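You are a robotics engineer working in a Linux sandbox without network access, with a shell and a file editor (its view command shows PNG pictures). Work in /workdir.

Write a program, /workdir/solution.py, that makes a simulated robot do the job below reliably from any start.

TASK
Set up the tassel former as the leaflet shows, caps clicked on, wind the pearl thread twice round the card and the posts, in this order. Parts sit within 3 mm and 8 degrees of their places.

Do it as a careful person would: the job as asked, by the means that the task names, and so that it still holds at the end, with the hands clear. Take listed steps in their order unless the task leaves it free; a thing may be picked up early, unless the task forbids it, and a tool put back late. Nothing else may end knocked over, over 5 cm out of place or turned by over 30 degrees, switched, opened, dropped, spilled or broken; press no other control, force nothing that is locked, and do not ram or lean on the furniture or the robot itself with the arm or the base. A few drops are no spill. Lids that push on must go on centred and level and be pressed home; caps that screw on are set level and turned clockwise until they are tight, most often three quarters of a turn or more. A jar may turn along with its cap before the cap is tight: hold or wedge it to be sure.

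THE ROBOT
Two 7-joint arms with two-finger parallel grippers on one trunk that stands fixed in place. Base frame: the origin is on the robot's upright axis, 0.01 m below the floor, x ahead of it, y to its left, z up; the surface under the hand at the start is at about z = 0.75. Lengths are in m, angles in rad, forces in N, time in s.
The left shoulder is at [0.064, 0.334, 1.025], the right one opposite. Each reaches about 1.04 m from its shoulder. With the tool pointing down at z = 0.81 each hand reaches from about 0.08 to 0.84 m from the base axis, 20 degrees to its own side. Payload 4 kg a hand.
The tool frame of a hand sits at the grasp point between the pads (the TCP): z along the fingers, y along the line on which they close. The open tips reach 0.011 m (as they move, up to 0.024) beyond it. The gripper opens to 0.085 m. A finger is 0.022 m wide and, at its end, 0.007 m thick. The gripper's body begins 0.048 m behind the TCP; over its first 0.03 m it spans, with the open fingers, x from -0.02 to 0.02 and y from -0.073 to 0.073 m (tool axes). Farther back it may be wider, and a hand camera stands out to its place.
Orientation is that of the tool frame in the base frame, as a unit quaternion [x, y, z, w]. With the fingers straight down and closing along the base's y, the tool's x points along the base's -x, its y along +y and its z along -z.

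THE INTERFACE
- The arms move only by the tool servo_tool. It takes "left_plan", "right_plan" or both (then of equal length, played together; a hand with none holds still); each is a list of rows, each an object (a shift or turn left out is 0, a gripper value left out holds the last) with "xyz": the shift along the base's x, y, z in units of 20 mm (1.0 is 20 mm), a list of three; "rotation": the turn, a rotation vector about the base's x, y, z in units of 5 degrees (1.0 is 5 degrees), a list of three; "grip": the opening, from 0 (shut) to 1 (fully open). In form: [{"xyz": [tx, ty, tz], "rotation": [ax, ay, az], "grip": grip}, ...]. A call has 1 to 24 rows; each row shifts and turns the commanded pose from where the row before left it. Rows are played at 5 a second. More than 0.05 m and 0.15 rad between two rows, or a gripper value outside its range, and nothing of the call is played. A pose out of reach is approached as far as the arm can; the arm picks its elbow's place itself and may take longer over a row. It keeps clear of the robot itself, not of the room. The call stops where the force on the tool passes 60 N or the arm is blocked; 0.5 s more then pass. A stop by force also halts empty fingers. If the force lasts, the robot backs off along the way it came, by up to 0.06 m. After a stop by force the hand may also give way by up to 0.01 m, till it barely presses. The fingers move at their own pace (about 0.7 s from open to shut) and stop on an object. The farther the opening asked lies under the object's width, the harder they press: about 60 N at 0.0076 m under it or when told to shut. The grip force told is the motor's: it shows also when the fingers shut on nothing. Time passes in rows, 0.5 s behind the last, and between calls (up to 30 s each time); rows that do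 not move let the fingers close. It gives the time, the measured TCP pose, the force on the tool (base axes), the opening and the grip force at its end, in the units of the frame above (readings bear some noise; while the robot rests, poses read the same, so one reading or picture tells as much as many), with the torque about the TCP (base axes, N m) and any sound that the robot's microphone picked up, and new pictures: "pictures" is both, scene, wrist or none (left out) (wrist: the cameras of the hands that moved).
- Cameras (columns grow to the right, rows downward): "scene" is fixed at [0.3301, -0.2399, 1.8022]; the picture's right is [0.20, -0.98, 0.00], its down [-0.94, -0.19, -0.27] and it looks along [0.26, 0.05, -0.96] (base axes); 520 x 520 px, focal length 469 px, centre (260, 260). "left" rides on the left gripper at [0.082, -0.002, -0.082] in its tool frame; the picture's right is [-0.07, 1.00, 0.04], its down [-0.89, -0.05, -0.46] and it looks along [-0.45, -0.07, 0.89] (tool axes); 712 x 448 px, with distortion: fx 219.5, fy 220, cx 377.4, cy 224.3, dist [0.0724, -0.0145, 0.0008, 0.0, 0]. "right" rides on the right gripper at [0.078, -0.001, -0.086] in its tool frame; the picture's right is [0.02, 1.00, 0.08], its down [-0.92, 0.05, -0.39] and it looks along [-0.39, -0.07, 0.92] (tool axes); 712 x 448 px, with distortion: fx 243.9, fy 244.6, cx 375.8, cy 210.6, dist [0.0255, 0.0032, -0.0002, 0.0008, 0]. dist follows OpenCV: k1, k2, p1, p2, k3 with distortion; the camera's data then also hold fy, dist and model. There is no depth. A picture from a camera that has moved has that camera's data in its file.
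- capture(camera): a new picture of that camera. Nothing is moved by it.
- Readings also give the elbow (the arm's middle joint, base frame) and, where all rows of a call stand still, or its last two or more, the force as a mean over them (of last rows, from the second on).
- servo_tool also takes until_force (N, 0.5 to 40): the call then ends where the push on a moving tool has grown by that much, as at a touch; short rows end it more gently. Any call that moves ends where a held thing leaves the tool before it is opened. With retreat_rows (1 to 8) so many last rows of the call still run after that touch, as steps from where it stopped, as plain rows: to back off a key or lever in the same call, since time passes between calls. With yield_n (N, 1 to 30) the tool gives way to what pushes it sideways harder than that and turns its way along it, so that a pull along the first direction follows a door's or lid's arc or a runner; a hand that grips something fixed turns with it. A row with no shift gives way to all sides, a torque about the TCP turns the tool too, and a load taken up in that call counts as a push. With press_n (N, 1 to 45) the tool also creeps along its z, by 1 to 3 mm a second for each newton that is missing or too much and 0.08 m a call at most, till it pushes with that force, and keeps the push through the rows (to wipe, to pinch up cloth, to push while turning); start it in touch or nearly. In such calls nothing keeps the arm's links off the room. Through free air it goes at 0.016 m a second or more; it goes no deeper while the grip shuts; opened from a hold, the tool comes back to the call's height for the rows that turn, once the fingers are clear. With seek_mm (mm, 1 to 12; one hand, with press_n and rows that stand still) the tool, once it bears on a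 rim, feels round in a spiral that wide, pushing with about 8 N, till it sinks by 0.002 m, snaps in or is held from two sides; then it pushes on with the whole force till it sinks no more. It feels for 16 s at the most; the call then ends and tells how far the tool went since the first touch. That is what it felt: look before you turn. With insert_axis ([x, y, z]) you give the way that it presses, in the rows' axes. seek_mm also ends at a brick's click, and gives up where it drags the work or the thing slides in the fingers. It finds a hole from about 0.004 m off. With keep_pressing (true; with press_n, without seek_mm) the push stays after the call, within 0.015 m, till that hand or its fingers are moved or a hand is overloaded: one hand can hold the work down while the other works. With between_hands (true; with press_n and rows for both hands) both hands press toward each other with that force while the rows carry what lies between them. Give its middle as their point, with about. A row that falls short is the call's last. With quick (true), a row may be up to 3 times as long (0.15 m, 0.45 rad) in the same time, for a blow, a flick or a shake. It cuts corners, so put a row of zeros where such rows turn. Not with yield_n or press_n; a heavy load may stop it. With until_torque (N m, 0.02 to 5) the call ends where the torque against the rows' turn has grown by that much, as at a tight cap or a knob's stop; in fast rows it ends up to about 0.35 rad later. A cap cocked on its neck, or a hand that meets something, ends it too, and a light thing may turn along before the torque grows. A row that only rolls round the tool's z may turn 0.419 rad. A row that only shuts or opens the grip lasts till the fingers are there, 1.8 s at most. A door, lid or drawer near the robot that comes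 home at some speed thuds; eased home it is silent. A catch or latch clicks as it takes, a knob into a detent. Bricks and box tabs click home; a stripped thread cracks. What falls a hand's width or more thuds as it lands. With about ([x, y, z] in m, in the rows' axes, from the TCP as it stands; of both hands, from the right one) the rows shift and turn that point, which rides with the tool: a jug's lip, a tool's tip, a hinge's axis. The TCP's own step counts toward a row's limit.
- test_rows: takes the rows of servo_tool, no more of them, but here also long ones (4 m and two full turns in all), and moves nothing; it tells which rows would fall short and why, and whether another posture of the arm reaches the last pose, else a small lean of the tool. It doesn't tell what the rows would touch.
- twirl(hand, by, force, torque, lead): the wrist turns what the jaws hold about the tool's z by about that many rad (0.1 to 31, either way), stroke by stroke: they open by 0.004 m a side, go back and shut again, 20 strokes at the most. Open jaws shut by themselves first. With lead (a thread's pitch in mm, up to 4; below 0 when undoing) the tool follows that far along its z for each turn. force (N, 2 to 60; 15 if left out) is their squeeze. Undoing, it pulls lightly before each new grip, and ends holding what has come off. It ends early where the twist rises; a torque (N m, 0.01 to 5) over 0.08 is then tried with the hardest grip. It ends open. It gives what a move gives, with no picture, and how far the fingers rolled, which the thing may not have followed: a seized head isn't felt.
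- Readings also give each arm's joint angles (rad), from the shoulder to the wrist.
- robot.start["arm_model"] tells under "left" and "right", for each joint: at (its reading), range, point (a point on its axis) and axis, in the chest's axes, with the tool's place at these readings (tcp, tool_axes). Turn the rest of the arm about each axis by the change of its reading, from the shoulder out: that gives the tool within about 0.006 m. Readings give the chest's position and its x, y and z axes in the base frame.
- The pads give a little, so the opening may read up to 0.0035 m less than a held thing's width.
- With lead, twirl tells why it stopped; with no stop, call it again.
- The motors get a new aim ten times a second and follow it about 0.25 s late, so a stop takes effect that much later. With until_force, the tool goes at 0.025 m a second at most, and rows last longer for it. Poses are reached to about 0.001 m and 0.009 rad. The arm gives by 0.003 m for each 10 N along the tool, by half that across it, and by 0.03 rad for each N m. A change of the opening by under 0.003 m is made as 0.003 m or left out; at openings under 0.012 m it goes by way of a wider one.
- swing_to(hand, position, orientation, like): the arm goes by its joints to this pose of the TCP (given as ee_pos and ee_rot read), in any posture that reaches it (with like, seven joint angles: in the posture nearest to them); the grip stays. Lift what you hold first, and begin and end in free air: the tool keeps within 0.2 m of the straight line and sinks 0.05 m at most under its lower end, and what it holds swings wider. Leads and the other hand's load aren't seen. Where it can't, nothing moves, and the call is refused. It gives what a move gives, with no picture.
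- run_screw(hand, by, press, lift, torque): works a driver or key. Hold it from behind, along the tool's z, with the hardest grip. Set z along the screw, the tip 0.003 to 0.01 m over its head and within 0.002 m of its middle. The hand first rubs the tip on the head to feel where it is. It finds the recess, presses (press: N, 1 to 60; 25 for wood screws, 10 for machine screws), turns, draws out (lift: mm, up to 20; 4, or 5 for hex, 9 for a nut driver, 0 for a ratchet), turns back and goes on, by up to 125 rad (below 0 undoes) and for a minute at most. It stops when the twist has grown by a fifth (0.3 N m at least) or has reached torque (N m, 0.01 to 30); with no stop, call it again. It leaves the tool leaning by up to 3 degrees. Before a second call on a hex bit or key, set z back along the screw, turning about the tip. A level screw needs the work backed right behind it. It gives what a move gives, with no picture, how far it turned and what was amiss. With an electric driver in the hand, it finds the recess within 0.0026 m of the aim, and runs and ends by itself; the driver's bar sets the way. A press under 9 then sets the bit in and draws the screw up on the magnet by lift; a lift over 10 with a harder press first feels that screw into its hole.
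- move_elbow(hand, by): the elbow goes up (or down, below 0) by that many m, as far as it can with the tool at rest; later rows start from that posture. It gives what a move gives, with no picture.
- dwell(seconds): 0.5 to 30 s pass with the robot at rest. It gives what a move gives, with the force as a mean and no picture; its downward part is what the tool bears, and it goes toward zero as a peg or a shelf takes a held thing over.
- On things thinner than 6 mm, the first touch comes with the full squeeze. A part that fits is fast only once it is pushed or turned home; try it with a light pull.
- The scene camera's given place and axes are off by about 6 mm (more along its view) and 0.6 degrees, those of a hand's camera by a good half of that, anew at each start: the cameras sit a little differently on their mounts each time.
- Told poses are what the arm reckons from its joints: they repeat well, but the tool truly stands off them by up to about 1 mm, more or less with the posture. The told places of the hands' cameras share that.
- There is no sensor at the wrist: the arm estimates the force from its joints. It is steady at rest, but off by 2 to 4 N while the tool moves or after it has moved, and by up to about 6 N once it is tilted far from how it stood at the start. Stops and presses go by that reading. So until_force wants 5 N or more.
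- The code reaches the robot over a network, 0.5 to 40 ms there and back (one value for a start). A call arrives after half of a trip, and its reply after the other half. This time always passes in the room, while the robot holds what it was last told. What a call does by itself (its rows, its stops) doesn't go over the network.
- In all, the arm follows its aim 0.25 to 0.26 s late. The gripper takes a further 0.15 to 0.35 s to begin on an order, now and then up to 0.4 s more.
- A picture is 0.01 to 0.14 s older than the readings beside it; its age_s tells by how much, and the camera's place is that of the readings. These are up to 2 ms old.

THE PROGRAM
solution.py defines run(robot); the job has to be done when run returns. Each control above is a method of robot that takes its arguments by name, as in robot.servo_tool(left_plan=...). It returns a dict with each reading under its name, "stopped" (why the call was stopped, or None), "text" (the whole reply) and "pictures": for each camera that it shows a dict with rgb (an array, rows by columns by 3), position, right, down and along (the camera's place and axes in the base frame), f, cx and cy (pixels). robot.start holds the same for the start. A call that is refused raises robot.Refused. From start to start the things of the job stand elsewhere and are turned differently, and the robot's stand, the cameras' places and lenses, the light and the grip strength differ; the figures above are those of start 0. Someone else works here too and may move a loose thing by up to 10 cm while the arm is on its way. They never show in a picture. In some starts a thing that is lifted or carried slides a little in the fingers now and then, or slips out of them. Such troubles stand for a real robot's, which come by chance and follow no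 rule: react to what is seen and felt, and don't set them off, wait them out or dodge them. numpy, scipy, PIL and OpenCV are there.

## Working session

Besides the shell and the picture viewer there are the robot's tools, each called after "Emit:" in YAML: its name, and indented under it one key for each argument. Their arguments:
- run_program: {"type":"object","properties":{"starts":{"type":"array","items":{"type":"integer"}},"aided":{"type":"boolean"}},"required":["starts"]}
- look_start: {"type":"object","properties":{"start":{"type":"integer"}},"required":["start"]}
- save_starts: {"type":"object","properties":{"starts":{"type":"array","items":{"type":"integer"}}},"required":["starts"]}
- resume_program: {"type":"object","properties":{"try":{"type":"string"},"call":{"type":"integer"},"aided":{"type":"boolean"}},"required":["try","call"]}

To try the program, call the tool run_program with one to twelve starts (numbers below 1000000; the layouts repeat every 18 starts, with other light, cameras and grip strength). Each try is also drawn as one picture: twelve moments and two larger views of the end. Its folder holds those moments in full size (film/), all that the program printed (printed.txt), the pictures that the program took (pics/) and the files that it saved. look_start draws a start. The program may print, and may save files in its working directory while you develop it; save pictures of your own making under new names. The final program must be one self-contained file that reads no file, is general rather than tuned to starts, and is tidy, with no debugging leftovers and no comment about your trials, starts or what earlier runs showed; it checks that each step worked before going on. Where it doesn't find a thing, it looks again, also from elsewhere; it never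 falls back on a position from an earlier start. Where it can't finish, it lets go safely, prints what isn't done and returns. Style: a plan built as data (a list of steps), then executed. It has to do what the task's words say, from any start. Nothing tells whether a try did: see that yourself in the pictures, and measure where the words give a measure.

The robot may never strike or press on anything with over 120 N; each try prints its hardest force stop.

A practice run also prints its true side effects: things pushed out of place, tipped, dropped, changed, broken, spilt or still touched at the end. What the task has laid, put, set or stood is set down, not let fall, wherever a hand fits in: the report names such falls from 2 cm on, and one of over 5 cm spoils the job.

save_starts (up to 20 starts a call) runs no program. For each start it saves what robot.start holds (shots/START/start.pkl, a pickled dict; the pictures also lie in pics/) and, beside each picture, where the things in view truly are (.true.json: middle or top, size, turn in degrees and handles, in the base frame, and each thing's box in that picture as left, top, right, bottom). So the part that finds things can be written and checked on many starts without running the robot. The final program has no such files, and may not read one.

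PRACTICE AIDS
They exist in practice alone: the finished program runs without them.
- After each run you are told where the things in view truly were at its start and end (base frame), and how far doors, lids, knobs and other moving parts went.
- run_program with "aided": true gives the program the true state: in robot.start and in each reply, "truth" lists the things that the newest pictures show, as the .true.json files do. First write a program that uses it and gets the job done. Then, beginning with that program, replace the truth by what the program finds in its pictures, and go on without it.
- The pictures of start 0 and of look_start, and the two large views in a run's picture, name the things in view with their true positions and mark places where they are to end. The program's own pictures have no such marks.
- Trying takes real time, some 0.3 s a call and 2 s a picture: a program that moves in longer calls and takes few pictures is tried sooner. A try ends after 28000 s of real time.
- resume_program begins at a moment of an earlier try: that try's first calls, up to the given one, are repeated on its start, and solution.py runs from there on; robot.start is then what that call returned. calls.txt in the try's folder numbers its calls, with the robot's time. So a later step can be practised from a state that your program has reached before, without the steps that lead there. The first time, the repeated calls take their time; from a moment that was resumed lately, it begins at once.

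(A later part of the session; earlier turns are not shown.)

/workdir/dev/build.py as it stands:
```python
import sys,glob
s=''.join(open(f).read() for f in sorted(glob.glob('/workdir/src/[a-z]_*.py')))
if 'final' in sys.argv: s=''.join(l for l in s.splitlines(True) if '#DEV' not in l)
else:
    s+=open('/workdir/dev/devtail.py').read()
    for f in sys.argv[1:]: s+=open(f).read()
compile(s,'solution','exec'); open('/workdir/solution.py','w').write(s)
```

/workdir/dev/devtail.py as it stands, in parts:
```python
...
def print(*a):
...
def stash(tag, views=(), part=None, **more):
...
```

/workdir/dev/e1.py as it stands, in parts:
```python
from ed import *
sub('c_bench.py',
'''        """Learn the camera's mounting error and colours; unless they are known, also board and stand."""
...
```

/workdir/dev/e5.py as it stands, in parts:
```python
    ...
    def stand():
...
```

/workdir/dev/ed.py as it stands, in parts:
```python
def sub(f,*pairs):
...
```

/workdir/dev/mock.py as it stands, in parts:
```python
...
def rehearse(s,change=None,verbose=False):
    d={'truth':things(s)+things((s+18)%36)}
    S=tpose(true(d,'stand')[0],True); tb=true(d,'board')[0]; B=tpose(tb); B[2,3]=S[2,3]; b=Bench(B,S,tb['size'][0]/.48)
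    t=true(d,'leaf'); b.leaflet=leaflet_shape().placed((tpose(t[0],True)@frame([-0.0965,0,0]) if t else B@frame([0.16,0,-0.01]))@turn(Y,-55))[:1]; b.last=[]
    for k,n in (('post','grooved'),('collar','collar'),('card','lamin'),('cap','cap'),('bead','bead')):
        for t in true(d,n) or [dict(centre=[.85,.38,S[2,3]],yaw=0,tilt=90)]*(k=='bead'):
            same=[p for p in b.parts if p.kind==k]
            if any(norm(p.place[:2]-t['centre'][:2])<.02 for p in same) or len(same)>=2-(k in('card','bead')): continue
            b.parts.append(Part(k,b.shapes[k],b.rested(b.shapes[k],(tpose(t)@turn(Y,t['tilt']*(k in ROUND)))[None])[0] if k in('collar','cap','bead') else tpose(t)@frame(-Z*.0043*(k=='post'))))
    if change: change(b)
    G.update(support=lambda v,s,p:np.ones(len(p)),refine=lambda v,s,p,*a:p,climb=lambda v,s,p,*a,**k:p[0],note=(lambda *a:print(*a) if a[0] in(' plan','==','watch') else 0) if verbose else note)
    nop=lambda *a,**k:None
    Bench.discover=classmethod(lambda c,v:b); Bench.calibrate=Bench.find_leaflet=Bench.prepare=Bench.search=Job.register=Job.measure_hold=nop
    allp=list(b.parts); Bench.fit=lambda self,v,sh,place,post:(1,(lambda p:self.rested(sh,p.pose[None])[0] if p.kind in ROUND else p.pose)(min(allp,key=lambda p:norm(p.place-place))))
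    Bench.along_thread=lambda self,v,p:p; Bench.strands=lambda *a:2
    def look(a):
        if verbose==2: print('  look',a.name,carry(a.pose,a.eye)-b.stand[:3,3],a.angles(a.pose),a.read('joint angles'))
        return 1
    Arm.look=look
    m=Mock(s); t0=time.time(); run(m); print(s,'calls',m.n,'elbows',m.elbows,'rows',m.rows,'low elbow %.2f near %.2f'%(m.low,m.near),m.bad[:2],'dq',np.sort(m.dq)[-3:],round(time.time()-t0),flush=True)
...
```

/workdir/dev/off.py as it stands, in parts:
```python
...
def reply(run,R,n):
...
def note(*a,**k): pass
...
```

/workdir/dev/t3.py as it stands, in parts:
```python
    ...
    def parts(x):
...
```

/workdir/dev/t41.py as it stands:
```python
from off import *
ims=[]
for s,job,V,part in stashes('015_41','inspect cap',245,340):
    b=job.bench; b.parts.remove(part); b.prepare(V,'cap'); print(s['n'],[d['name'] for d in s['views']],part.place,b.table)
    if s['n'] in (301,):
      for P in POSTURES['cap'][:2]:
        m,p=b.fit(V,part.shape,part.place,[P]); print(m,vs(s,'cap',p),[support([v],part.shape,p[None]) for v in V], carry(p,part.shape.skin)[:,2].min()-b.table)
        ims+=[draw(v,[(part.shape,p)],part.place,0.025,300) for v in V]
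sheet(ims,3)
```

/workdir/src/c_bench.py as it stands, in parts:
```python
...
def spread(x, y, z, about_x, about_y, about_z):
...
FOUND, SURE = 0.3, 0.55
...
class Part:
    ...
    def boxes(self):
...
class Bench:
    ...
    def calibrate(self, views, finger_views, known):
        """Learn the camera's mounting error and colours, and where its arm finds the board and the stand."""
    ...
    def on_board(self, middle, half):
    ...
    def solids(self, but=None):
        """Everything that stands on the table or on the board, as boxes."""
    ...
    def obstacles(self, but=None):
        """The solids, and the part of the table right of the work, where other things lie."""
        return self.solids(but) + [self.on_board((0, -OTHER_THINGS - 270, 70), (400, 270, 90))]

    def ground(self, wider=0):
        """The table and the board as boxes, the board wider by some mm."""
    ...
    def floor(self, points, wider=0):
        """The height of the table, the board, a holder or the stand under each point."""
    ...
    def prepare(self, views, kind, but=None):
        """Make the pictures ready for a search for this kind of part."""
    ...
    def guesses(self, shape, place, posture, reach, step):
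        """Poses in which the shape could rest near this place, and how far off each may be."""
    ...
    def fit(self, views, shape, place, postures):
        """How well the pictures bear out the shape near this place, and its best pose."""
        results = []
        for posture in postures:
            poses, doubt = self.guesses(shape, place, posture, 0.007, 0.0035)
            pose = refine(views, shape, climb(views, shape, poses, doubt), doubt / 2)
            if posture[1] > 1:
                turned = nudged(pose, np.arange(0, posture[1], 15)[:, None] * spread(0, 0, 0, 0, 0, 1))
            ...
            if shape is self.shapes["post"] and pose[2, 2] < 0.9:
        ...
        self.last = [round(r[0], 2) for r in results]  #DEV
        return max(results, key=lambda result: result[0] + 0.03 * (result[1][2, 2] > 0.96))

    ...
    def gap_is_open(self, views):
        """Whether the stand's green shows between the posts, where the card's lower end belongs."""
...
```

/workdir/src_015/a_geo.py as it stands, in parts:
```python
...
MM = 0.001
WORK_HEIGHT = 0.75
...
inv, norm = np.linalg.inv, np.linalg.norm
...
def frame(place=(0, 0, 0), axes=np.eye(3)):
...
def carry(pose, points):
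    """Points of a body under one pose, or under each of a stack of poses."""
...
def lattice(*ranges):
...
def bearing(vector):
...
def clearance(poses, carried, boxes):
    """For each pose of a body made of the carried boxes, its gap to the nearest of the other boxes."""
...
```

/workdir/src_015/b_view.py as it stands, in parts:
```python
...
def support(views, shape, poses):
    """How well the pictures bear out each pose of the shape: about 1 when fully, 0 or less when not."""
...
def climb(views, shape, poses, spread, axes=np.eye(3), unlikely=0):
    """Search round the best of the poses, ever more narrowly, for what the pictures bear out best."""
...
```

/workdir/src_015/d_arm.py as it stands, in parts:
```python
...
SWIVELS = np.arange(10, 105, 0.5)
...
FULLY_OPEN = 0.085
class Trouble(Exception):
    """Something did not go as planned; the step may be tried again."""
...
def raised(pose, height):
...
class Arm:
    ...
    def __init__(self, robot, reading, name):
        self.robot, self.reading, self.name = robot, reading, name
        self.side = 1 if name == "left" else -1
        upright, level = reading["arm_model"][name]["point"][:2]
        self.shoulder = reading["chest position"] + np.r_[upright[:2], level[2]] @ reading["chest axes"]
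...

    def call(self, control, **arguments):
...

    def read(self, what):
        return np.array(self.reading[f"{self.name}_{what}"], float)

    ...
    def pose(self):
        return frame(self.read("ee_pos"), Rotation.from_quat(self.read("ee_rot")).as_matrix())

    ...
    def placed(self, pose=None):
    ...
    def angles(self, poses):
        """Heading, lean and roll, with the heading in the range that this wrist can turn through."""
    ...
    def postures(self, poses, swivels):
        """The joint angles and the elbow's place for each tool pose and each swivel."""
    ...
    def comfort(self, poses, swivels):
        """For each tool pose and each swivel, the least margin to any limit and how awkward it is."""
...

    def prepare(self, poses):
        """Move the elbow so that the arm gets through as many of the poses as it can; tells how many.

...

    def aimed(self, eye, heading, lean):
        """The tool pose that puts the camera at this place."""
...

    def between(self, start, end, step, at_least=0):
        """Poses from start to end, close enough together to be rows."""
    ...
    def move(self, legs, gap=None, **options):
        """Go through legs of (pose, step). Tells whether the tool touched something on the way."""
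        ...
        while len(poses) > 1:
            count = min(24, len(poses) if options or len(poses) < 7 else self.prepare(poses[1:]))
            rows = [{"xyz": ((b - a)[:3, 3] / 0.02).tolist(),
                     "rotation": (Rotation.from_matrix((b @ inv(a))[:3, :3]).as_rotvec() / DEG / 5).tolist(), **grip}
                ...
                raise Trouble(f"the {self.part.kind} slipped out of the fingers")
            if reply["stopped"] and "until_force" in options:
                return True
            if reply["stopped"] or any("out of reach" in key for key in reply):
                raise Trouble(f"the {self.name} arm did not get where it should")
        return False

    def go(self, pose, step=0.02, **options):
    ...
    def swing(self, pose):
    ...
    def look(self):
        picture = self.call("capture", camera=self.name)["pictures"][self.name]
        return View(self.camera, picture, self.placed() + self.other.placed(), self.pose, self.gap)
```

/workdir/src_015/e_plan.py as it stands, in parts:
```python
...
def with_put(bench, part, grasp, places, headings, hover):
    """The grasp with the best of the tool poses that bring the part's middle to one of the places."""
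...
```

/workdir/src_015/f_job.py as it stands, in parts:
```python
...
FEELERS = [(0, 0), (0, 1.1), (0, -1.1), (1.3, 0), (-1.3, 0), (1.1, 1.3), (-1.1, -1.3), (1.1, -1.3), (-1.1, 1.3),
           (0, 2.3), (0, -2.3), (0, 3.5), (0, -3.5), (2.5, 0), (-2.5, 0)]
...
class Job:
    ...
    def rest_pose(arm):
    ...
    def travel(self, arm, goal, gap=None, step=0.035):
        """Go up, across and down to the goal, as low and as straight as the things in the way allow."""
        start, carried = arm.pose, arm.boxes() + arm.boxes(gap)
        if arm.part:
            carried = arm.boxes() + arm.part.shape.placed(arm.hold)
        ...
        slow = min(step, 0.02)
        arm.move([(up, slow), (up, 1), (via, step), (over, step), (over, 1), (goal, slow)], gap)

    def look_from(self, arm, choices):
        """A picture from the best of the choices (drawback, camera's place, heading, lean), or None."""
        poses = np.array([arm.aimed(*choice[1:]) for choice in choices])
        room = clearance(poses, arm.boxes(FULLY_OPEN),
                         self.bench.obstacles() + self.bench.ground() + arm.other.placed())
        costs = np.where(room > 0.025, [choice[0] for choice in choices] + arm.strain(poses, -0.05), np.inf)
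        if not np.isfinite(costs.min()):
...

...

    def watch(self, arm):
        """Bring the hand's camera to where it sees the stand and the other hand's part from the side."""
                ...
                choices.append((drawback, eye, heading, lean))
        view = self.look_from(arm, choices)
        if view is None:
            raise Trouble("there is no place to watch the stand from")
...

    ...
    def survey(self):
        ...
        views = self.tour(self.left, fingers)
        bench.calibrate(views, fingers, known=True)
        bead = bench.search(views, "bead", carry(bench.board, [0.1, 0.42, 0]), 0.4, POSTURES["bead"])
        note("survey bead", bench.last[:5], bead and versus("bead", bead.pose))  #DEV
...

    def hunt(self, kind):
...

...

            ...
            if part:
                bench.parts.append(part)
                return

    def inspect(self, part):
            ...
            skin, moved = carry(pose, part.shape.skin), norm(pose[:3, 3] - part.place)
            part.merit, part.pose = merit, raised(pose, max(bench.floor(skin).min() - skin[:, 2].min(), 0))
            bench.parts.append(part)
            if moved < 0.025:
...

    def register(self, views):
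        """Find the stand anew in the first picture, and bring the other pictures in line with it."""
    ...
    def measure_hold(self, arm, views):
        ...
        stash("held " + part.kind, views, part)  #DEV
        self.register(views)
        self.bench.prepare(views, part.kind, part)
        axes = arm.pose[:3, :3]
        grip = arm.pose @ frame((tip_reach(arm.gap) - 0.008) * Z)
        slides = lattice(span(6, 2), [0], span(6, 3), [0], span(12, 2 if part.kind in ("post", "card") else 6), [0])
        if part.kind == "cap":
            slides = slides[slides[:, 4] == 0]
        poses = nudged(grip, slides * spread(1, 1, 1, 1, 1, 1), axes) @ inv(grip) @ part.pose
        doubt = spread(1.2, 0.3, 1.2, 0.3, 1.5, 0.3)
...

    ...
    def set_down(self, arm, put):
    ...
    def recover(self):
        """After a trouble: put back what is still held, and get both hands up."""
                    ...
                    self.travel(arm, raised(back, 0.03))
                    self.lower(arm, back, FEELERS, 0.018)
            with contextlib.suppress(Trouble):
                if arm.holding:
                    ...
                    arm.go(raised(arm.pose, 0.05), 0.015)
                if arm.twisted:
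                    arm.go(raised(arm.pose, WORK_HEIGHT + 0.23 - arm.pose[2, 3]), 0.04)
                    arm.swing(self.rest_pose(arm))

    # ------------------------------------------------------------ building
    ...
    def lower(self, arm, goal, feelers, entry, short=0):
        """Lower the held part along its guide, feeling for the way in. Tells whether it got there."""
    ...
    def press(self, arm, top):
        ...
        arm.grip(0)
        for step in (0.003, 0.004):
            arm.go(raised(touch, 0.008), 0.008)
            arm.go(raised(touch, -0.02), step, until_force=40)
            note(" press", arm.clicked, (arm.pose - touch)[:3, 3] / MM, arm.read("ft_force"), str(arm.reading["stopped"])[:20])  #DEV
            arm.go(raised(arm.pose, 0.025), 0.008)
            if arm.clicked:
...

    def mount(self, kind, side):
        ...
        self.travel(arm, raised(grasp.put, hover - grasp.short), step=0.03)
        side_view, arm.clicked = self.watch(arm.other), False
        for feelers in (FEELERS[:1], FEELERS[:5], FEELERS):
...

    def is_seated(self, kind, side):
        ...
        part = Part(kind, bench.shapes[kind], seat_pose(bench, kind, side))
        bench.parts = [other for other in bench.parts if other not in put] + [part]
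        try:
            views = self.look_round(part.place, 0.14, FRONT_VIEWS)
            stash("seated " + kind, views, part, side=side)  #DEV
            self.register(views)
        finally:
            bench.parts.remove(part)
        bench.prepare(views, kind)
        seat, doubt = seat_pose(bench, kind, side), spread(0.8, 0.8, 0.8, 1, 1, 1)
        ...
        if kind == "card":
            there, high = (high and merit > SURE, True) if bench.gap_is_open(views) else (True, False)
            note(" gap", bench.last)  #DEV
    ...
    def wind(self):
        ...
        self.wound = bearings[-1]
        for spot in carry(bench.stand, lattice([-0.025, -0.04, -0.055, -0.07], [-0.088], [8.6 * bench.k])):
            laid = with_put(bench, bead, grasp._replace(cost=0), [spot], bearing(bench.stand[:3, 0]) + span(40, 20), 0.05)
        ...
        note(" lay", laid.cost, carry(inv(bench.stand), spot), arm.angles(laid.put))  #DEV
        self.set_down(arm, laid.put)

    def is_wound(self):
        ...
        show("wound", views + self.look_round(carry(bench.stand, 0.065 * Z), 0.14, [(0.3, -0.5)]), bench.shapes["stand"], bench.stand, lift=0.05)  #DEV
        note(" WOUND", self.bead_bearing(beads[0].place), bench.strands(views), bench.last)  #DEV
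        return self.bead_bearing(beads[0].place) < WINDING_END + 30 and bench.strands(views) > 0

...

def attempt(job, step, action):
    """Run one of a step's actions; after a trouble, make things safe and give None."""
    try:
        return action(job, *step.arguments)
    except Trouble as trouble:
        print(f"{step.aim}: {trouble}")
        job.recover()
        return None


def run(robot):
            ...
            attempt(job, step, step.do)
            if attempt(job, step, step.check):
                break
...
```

```bash
cd /workdir/dev && python3 t37.py 015_103 124 138 | cut -c1-170; grep -h ' watch' ../runs/01[45]_*/log.txt | awk '{print}' | shuf -n 25 --random-source=t41.py; cat t34.py | head -30
```

```text
124 servo_ r {'right_plan': 16} [-0.23  0.86 -1.09  1.78  1.7   0.85 -1.51] [ 662. -118.  920.] [ 9. 40. -0.] sw 45.0 t 310.1 gap 0.0365 [ 0.3  0.  -1.4]  
125 servo_ l {'left_plan': 24} [ 0.61  1.25 -0.78  1.8   2.41  1.64 -2.46] [ 556. -127.  852.] [-11.  74.   0.] sw 44.0 t 317.2 gap 0.0851 [-1.3 -0.7 -4.9]  
126 captur l {} [ 0.61  1.25 -0.78  1.8   2.41  1.64 -2.46] [ 556. -127.  852.] [-11.  74.   0.] sw 44.0 t None gap 0.0851 [-1.3 -0.7 -4.9]  
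127 captur r {} [-0.23  0.86 -1.09  1.78  1.7   0.85 -1.51] [ 662. -118.  920.] [ 9. 40. -0.] sw 45.5 t None gap 0.0365 [ 0.3  0.5 -1.6]  
128 servo_ r {'right_plan': 4} [-0.22  0.88 -1.08  1.8   1.74  0.85 -1.55] [ 660. -119.  908.] [ 9. 40. -0.] sw 45.0 t 319.8 gap 0.0365 [ 0.5  0.1 -2.1]  
129 servo_ r {'right_plan': 24, 'until_force': 6} [-0.22  0.89 -1.06  1.82  1.79  0.84 -1.6 ] [ 660. -119.  901.] [ 9. 41.  0.] sw 45.0 t 322.0 gap 0.0365 [ 0.5 -0.2 -1.3
130 servo_ r {'right_plan': 23, 'until_force': 10} [-0.2   0.89 -1.05  1.81  1.79  0.85 -1.61] [ 661. -119.  900.] [ 9. 41. -0.] sw 44.5 t 323.7 gap 0.0365 [ 0.9 -0.2 -2.
131 servo_ r {'right_plan': 23, 'until_force': 15} [-0.21  0.88 -1.05  1.81  1.78  0.83 -1.61] [ 661. -118.  900.] [ 9. 41.  0.] sw 44.0 t 325.5 gap 0.0368 [-0.3  0.7 -1.
132 servo_ r {'right_plan': 3} [-0.23  0.86 -1.07  1.8   1.72  0.82 -1.55] [ 659. -119.  913.] [10. 40.  0.] sw 44.0 t 326.6 gap 0.0368 [ 1.1  0.6 -2.2]  
133 servo_ r {'right_plan': 2} [-0.22  0.85 -1.07  1.79  1.71  0.83 -1.54] [ 661. -118.  920.] [ 9. 41.  0.] sw 43.5 t 327.6 gap 0.0368 [ 1.5 -0.1 -2.4]  
134 captur r {} [-0.22  0.85 -1.07  1.79  1.71  0.83 -1.54] [ 661. -118.  920.] [ 9. 41.  0.] sw 43.5 t None gap 0.0368 [ 1.5 -0.1 -2.4]  
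135 captur l {} [ 0.61  1.25 -0.78  1.8   2.41  1.64 -2.46] [ 556. -127.  852.] [-11.  74.   0.] sw 44.0 t None gap 0.0851 [-1.3 -1.6 -5. ]  
136 servo_ r {'right_plan': 5} [-0.2   0.86 -1.04  1.81  1.76  0.84 -1.61] [ 660. -118.  907.] [ 9. 41. -0.] sw 43.5 t 330.0 gap 0.0368 [ 1.1 -0.2 -1.7]  
137 servo_ r {'right_plan': 24, 'until_force': 6} [-0.17  1.03 -0.98  1.87  2.05  0.86 -1.82] [ 661. -119.  826.] [ 9. 41.  0.] sw 46.0 t 334.9 gap 0.0368 [ 1.8  0.8 -2. 
138 servo_ r {'right_plan': 24} [-0.55  1.   -1.57  1.62  1.15  0.9  -0.15] [ 624. -100. 1006.] [54. 37. -3.] sw 69.0 t 341.0 gap 0.0368 [ 0.  -0.4 -2.4]  
#214 watch [-0.16 0.09 0.23] [-9.7 62.1 -0.32] 0.36
#109 watch [-0.09 0.16 0.21] [-49.6 61.9 0.37] 0.45
#81 watch [-0.09 0.16 0.23] [-49.6 56.1 -0.11] 0.55
#164 watch [-0.18 0.03 0.31] [-26.7 50.1 -0.41] 0.86
#244 watch [-0.12 0.14 0.27] [-50.1 50.3 -0.02] 0.40
#73 watch [-0.09 0.16 0.25] [-49.9 50.1 -0.03] 0.54
#74 watch [-0.09 0.16 0.23] [-50.0 55.9 -0.14] 0.54
#106 watch [-0.09 0.16 0.23] [-50.0 56.0 0.20] 0.29
#160 watch [-0.18 0.03 0.25] [-5.0 62.1 -0.07] 0.88
#49 watch [-0.09 0.16 0.23] [-49.8 56.1 -0.25] 0.55
#201 watch [-0.14 0.12 0.25] [-44.4 55.7 -0.08] 0.38
#318 watch [-0.16 0.09 0.27] [-34.6 50.0 -0.17] 0.33
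#49 watch [-0.09 0.16 0.23] [-50.0 55.7 0.09] 0.55
#214 watch [-0.14 0.12 0.27] [-49.6 49.9 -0.15] 0.44
#113 watch [-0.09 0.16 0.23] [-49.7 55.9 -0.04] 0.41
#101 watch [-0.09 0.16 0.23] [-50.3 56.0 -0.35] 0.32
#83 watch [-0.09 0.16 0.27] [-48.0 50.1 -0.23] 0.51
#272 watch [-0.12 0.14 0.27] [-50.1 50.2 -0.36] 0.45
#50 watch [-0.09 0.15 0.25] [-50.2 49.8 0.06] 0.54
#49 watch [-0.09 0.16 0.27] [-46.6 50.0 -0.10] 0.53
#48 watch [-0.09 0.16 0.27] [-40.0 50.0 -0.20] 0.51
#101 watch [-0.09 0.15 0.23] [-50.0 55.4 -0.08] 0.39
#134 watch [-0.09 0.16 0.21] [-49.5 62.1 0.13] 0.32
#108 watch [-0.14 0.12 0.23] [-27.9 61.9 -0.15] 0.36
#149 watch [-0.09 0.16 0.23] [-49.8 55.8 0.18] 0.16
# camera pose of each survey view from the true board
from off import *
from off import _NAMES
for run in sys.argv[1:]:
  for s,job,V,part in stashes(run,'survey'):
    b=job.bench; tb=s['truth'][_NAMES['board']][1][0]; ts=s['truth'][_NAMES['stand']][1][0]; S=tpose(ts,True); B=tpose(tb); B[2,3]=S[2,3]
    print(run,'board err',(b.board-B)[:3,3]*1000,'stand err',(b.stand-S)[:3,3]*1000,Fake(run).R[0][2]['chest position'],Fake(run).R[0][2]['chest axes'][0])
    B[:3,:3]=b.board[:3,:3]; S[:3,:3]=b.stand[:3,:3]; sh=make_shapes(tb['size'][0]/.48)
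    for v in V:
        v.expect(None)
        x=settle(lambda x:[(v,sh[n],inv(nudged(v.pose,x))@T) for n,T in(('board',B),('stand',S))],spread(5,5,5,1,1,1),(6,4,3,2,1.5,1.5))
        print('  ',job.right.angles(v.tool).round(),x/spread(1,1,1,1,1,1), Fake(run).R[v.n][2]['pictures']['right'].get('age_s'))
```

```bash
cd /workdir/dev && cat > e2.py <<'E'
from ed import *
sub('c_bench.py',
'''        results = []
        for posture in postures:
            poses, doubt = self.guesses(shape, place, posture, 0.007, 0.0035)
''','''        def afloat(pose):
            return min(abs(carry(pose, shape.skin)[:, 2].min() - self.floor(pose[None, :3, 3])[0]), 0.005)

        results = []
        for posture in postures:
            poses, doubt = self.guesses(shape, place, posture, 0.007, 0.0035)
''',
'result[0] + 0.03 * (result[1][2, 2] > 0.96))','result[0] - 30 * afloat(result[1]) * (shape.colour == "red"))')
sub('d_arm.py',
'''        self.side = 1 if name == "left" else -1
''','''        self.side, self.offset = 1 if name == "left" else -1, np.zeros(3)
''',
'''        return frame(self.read("ee_pos"), Rotation''','''        return frame(self.read("ee_pos") + self.offset, Rotation''',
'''    def read(self, what):''','''    def correct(self, offset):
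        """From now on, take the arm to stand off its told place by this much."""
        self.offset, self.shoulder = self.offset + offset, self.shoulder + offset

    def read(self, what):''',
'''        picture = self.call("capture", camera=self.name)["pictures"][self.name]
''','''        picture = self.call("capture", camera=self.name)["pictures"][self.name]
        picture = dict(picture, position=picture["position"] + self.offset)
''',
'''            count = min(24, len(poses) if options or len(poses) < 7 else self.prepare(poses[1:]))
''','''            count = 24 if options or len(poses) < 7 or self.twisted else min(24, self.prepare(poses))
''',
'''            if reply["stopped"] and "until_force" in options:
                return True
            if reply["stopped"] or any("out of reach" in key for key in reply):
                raise''','''            if reply["stopped"] or any("out of reach" in key for key in reply):
                if "until_force" in options:
                    return True
                raise''')
between('d_arm.py','    def prepare(self, poses):','    def aimed','''    def prepare(self, poses, may_move=True):
        """Move the elbow so that the arm gets as far along the poses as it can; tells how far to go.

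        On its way the arm takes the postures that change its joints least, so the elbow drifts.
        """
        poses = np.array(poses)
        (joints, elbows), (margin, cost) = self.postures(poses, SWIVELS), self.comfort(poses, SWIVELS)
        now = SWIVELS.searchsorted(self.swivel)
        fine = margin > min(-0.08, margin[0, now] - 0.02)
        fine[1:, [0, -1]] = False
        track = [[now] + [start for start in range(10, len(SWIVELS), 15)
                          if may_move and fine[0, min(start, now):max(start, now) + 1].all()]]
        for before, after in zip(joints, joints[1:]):
            track.append(norm(after - before[track[-1], None], axis=-1).argmin(1))
        visited = np.arange(len(poses))[:, None], np.array(track)
        counts = fine[visited].cumprod(0).sum(0) - 1
        bother = (visited[1][0] != now) * (0.3 if len(poses) > 8 else 10)
        best = np.lexsort((cost[visited].mean(0) / 2 + cost[visited][-1] + bother, -counts))[0]
        if counts[best] < 1:
            raise Trouble(f"the {self.name} arm has no posture for its way")
        if best:
            by = elbows[0, track[0][best], 2] - self.read("elbow")[2]
            self.call("move_elbow", hand=self.name, by=float(np.clip(by, -0.4, 0.4)))
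            return len(poses) if self.twisted else self.prepare(poses, may_move=False)
        return counts[0] if counts[0] == len(poses) - 1 else max(1, 2 * counts[0] // 3)

''')
sub('f_job.py',
'''        start, carried = arm.pose, arm.boxes() + arm.boxes(gap)
''','''        if arm.twisted and not arm.part:
            arm.go(raised(arm.pose, WORK_HEIGHT + 0.25 - arm.pose[2, 3]), 0.02)
            arm.swing(self.rest_pose(arm))
        start, carried = arm.pose, arm.boxes() + arm.boxes(gap)
''',
'''        arm.move([(up, slow), (up, 1), (via, step), (over, step), (over, 1), (goal, slow)], gap)
''','''        legs = [(up, slow), (up, 1), (via, step), (over, step), (over, 1), (goal, slow)]
        if gap and gap > arm.gap + 0.004 and norm(up - start) > 0.004:
            arm.move([legs.pop(0)])
        arm.move(legs, gap)
''',
'''    def look_from(self, arm, choices):''','''    def look_from(self, arm, choices, keep_free=()):''',
'''        room = clearance(poses, arm.boxes(FULLY_OPEN),
                         self.bench.obstacles() + self.bench.ground() + arm.other.placed())
''','''        room = clearance(poses, arm.boxes(FULLY_OPEN),
                         [*self.bench.obstacles(), *self.bench.ground(), *arm.other.placed(), *keep_free])
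''',
'''    def watch(self, arm):''','''    def watch(self, arm, descent):''',
'''        view = self.look_from(arm, choices)
''','''        view = self.look_from(arm, choices, holder.placed(raised(holder.pose, -descent - 0.01)))
''',
'self.watch(arm.other), False','self.watch(arm.other, hover), False',
'''        bench.calibrate(views, fingers, known=True)
''','''        seen_by_left = copy.copy(bench)
        seen_by_left.calibrate(views, fingers, known=True)
        self.left.correct((bench.board - seen_by_left.board)[:3, 3])
        note("offset", self.left.offset / MM)  #DEV
''',
'''            part.merit, part.pose = merit, raised(pose, max(bench.floor(skin).min() - skin[:, 2].min(), 0))
''','''            sunk = min(bench.floor(skin).min(), bench.board[2, 3]) - skin[:, 2].min()
            part.merit, part.pose = merit, raised(pose, max(sunk, 0))
''',
'''                    self.lower(arm, back, FEELERS, 0.018)
''','''                    if arm.part.kind in ("post", "card") and arm.origin[2, 2] > 0.9:
                        self.lower(arm, back, FEELERS, 0.018)
''',
'''                if arm.twisted:
                    arm.go(raised(arm.pose, WORK_HEIGHT + 0.23 - arm.pose[2, 3]), 0.04)
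                    arm.swing(self.rest_pose(arm))
''','',
'''        for step in (0.003, 0.004):
''','''        for depth in (0.018, 0.028, 0.04):
''',
'arm.go(raised(touch, -0.02), step, until_force=40)','arm.go(raised(touch, -depth), 0.003, until_force=40)',
'arm.go(raised(arm.pose, 0.025), 0.008)','arm.go(raised(arm.pose, depth + 0.008), 0.008)',
'''        bench.parts = [other for other in bench.parts if other not in put] + [part]
        try:''','''        bench.parts.append(part)
        try:''',
'''            stash("seated " + kind, views, part, side=side)  #DEV
            self.register(views)
        finally:
            bench.parts.remove(part)
''','''            bench.parts = [other for other in bench.parts if other not in put]
            stash("seated " + kind, views, part, side=side)  #DEV
            self.register(views)
        finally:
            bench.parts.remove(part)
''',
'if bench.gap_is_open(views) else (True, False)','if bench.gap_is_open(views) else (merit > 0.2, False)',
'''        note(" WOUND",''','''        self.register(views)
        for cap in (part for part in bench.parts if part.kind == "cap" and part.seat is not None):
            bench.prepare(views, "cap", cap)
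            pose = climb(views, cap.shape, cap.pose[None], spread(1, 1, 1, 1, 1, 1))
            note(" cap still", support(views, cap.shape, pose[None]), (pose - cap.pose)[:3, 3] / MM)  #DEV
            if support(views, cap.shape, pose[None])[0] < FOUND:
                raise Trouble("the former has come apart")
        note(" WOUND",''',
'''def attempt(job, step, action):
    """Run one of a step's actions; after a trouble, make things safe and give None."""
    try:
        return action(job, *step.arguments)
    except Trouble as trouble:
        print(f"{step.aim}: {trouble}")
        job.recover()
        return None
''','''def attempt(job, step, action, times=1):
    """Run one of a step's actions; after each trouble, make things safe. Gives its result, or None."""
    for _ in range(times):
        try:
            return action(job, *step.arguments)
        except Trouble as trouble:
            print(f"{step.aim}: {trouble}")
            job.recover()
    return None
''',
'if attempt(job, step, step.check):','if attempt(job, step, step.check, times=3):')
E
python3 e2.py; python3 t37.py 015_101 345 365 | cut -c1-170; tail -22 ../runs/015_start101/log.txt | cut -c1-130
```

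```text
#277 inspect bead [1.07] <-0.6 0.2 -1.2 y0 t94/0>
#277  plan True right 1.41 [-29.5 20.0 0.00] 20.0 31.0 0
#279  over <-0.7 0.0 -1.2 y0 t94/0> [0.90]
#281  gap 17.5 17.0 [0.04 0.24 -0.09]
#284  register <-0.4 0.9 -0.9 y-0 t0/0> [0.61]
#285  wind 40.4 17.5 [-0.30 -0.30 0.00]
#286  wind -45.7 17.5 [-2.8 -1.80 0.90]
#287  wind -122.5 17.5 [-1.60 -1.70 -0.60]
#288  wind -239.5 17.5 [-2.1 -1.10 0.10]
#289  wind -316.1 17.5 [-2.4 0.10 -0.30]
#290  wind -402.4 17.5 [0.40 -1.00 -0.90]
#291  wind -478.5 17.5 [-2.5 -2.3 -0.10]
#292  wind -595.5 17.5 [-1.10 -1.20 0.60]
#293  wind -672.8 17.5 [-1.70 -1.30 1.60]
#294  wind -759.1 17.5 [-1.70 -1.00 1.00]
#295  wind -811.9 17.5 [-3.5 -1.20 0.40]
#295  lay 1.16 [-0.04 -0.09 0.01] [-27.0 20.0 0.00]
#303 inspect bead [1.03] <-0.6 1.2 -0.6 y0 t96/6>
#309  WOUND -835.7 2 {-1: [2, 2, 2, 2, 2, 2, 2, 2, 2, 2], 1: [2, 2, 2, 2, 2, 2, 2, 2, 2, 3]}
#309 == hands clear
#310 !! The former is set up and the thread is wound twice round it.
#310 END clock 700.5 cpu 116.4 wall 1200.8
```

```bash
cd /workdir/dev && cat > e3.py <<'E'
from ed import *
sub('c_bench.py',
'''        """The solids, and the part of the table right of the work, where other things lie."""
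        return self.solids(but) + [self.on_board(''','''        """The solids, the room under the mounted caps, and the table right of the work, where other things lie."""
        eaves = [(pose @ frame(-0.04 * Z), half + [0.002, 0.002, 0.04]) for part in self.parts
                 if part.kind == "cap" and part.seat is not None and part is not but for pose, half in part.boxes]
        return self.solids(but) + eaves + [self.on_board(''')
between('f_job.py','        for spot in carry(bench.stand, lattice([-0.025','        self.set_down(arm, laid.put)','''        spots = carry(bench.stand, lattice([-0.045, -0.055, -0.07], [-0.088], [8.6 * bench.k]))
        laid = with_put(bench, bead, grasp, spots, bearing(bench.stand[:3, 0]) + np.arange(-20, 61, 20), 0.05)
        note(" lay", laid.cost - grasp.cost, (inv(bench.stand) @ laid.put)[:3, 3], arm.angles(laid.put))  #DEV
''')
E
python3 e3.py; sed -i 's/Bench.along_thread=lambda self,v,p:p;/Bench.gap_is_open=lambda *a:False;/' mock.py; (python3 mock.py 0 1 2 3 4 5 6 7 8 > /tmp/m0 2>&1 & python3 mock.py 9 10 11 12 13 14 15 16 17 > /tmp/m1 2>&1; wait); cat /tmp/m0 /tmp/m1 | grep -v 'is set up' | cut -c1-200
```

```text
0 calls 219 elbows 18 rows 2310 low elbow 0.99 near 0.17 [] dq [0.17 0.17 0.17] 22
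1 calls 214 elbows 14 rows 2249 low elbow 0.96 near 0.16 [] dq [0.17 0.17 0.18] 21
2 calls 214 elbows 19 rows 2122 low elbow 1.01 near 0.16 [] dq [0.16 0.16 0.17] 21
3 calls 214 elbows 17 rows 2206 low elbow 1.00 near 0.18 [] dq [0.17 0.18 0.18] 21
4 calls 204 elbows 15 rows 1964 low elbow 1.00 near 0.17 [] dq [0.18 0.19 0.21] 23
5 calls 203 elbows 13 rows 2081 low elbow 1.02 near 0.16 [] dq [0.19 0.2  0.22] 20
6 calls 211 elbows 12 rows 2127 low elbow 0.96 near 0.16 [] dq [0.16 0.17 0.18] 24
7 calls 206 elbows 12 rows 2099 low elbow 0.99 near 0.12 [] dq [0.19 0.2  0.21] 22
8 calls 203 elbows 14 rows 2119 low elbow 1.04 near 0.16 [] dq [0.17 0.17 0.18] 27
9 calls 215 elbows 22 rows 2230 low elbow 0.99 near 0.16 [] dq [0.21 0.21 0.23] 21
10 calls 214 elbows 16 rows 2213 low elbow 1.04 near 0.16 [] dq [0.16 0.16 0.17] 25
11 calls 201 elbows 11 rows 2014 low elbow 1.04 near 0.16 [] dq [0.18 0.18 0.18] 21
12 calls 202 elbows 13 rows 2034 low elbow 1.00 near 0.17 [] dq [0.16 0.17 0.18] 21
13 calls 206 elbows 18 rows 2035 low elbow 1.01 near 0.16 [] dq [0.16 0.16 0.16] 20
14 calls 232 elbows 15 rows 2471 low elbow 1.00 near 0.16 [] dq [0.17 0.18 0.19] 27
15 calls 198 elbows 9 rows 2050 low elbow 1.00 near 0.16 [] dq [0.16 0.18 0.2 ] 19
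16 calls 214 elbows 17 rows 2184 low elbow 1.01 near 0.16 [] dq [0.17 0.18 0.18] 26
17 calls 207 elbows 21 rows 2062 low elbow 1.05 near 0.16 [] dq [0.17 0.18 0.19] 21
```

```bash
cd /workdir && python3 dev/build.py
```

```text
(no output)
```

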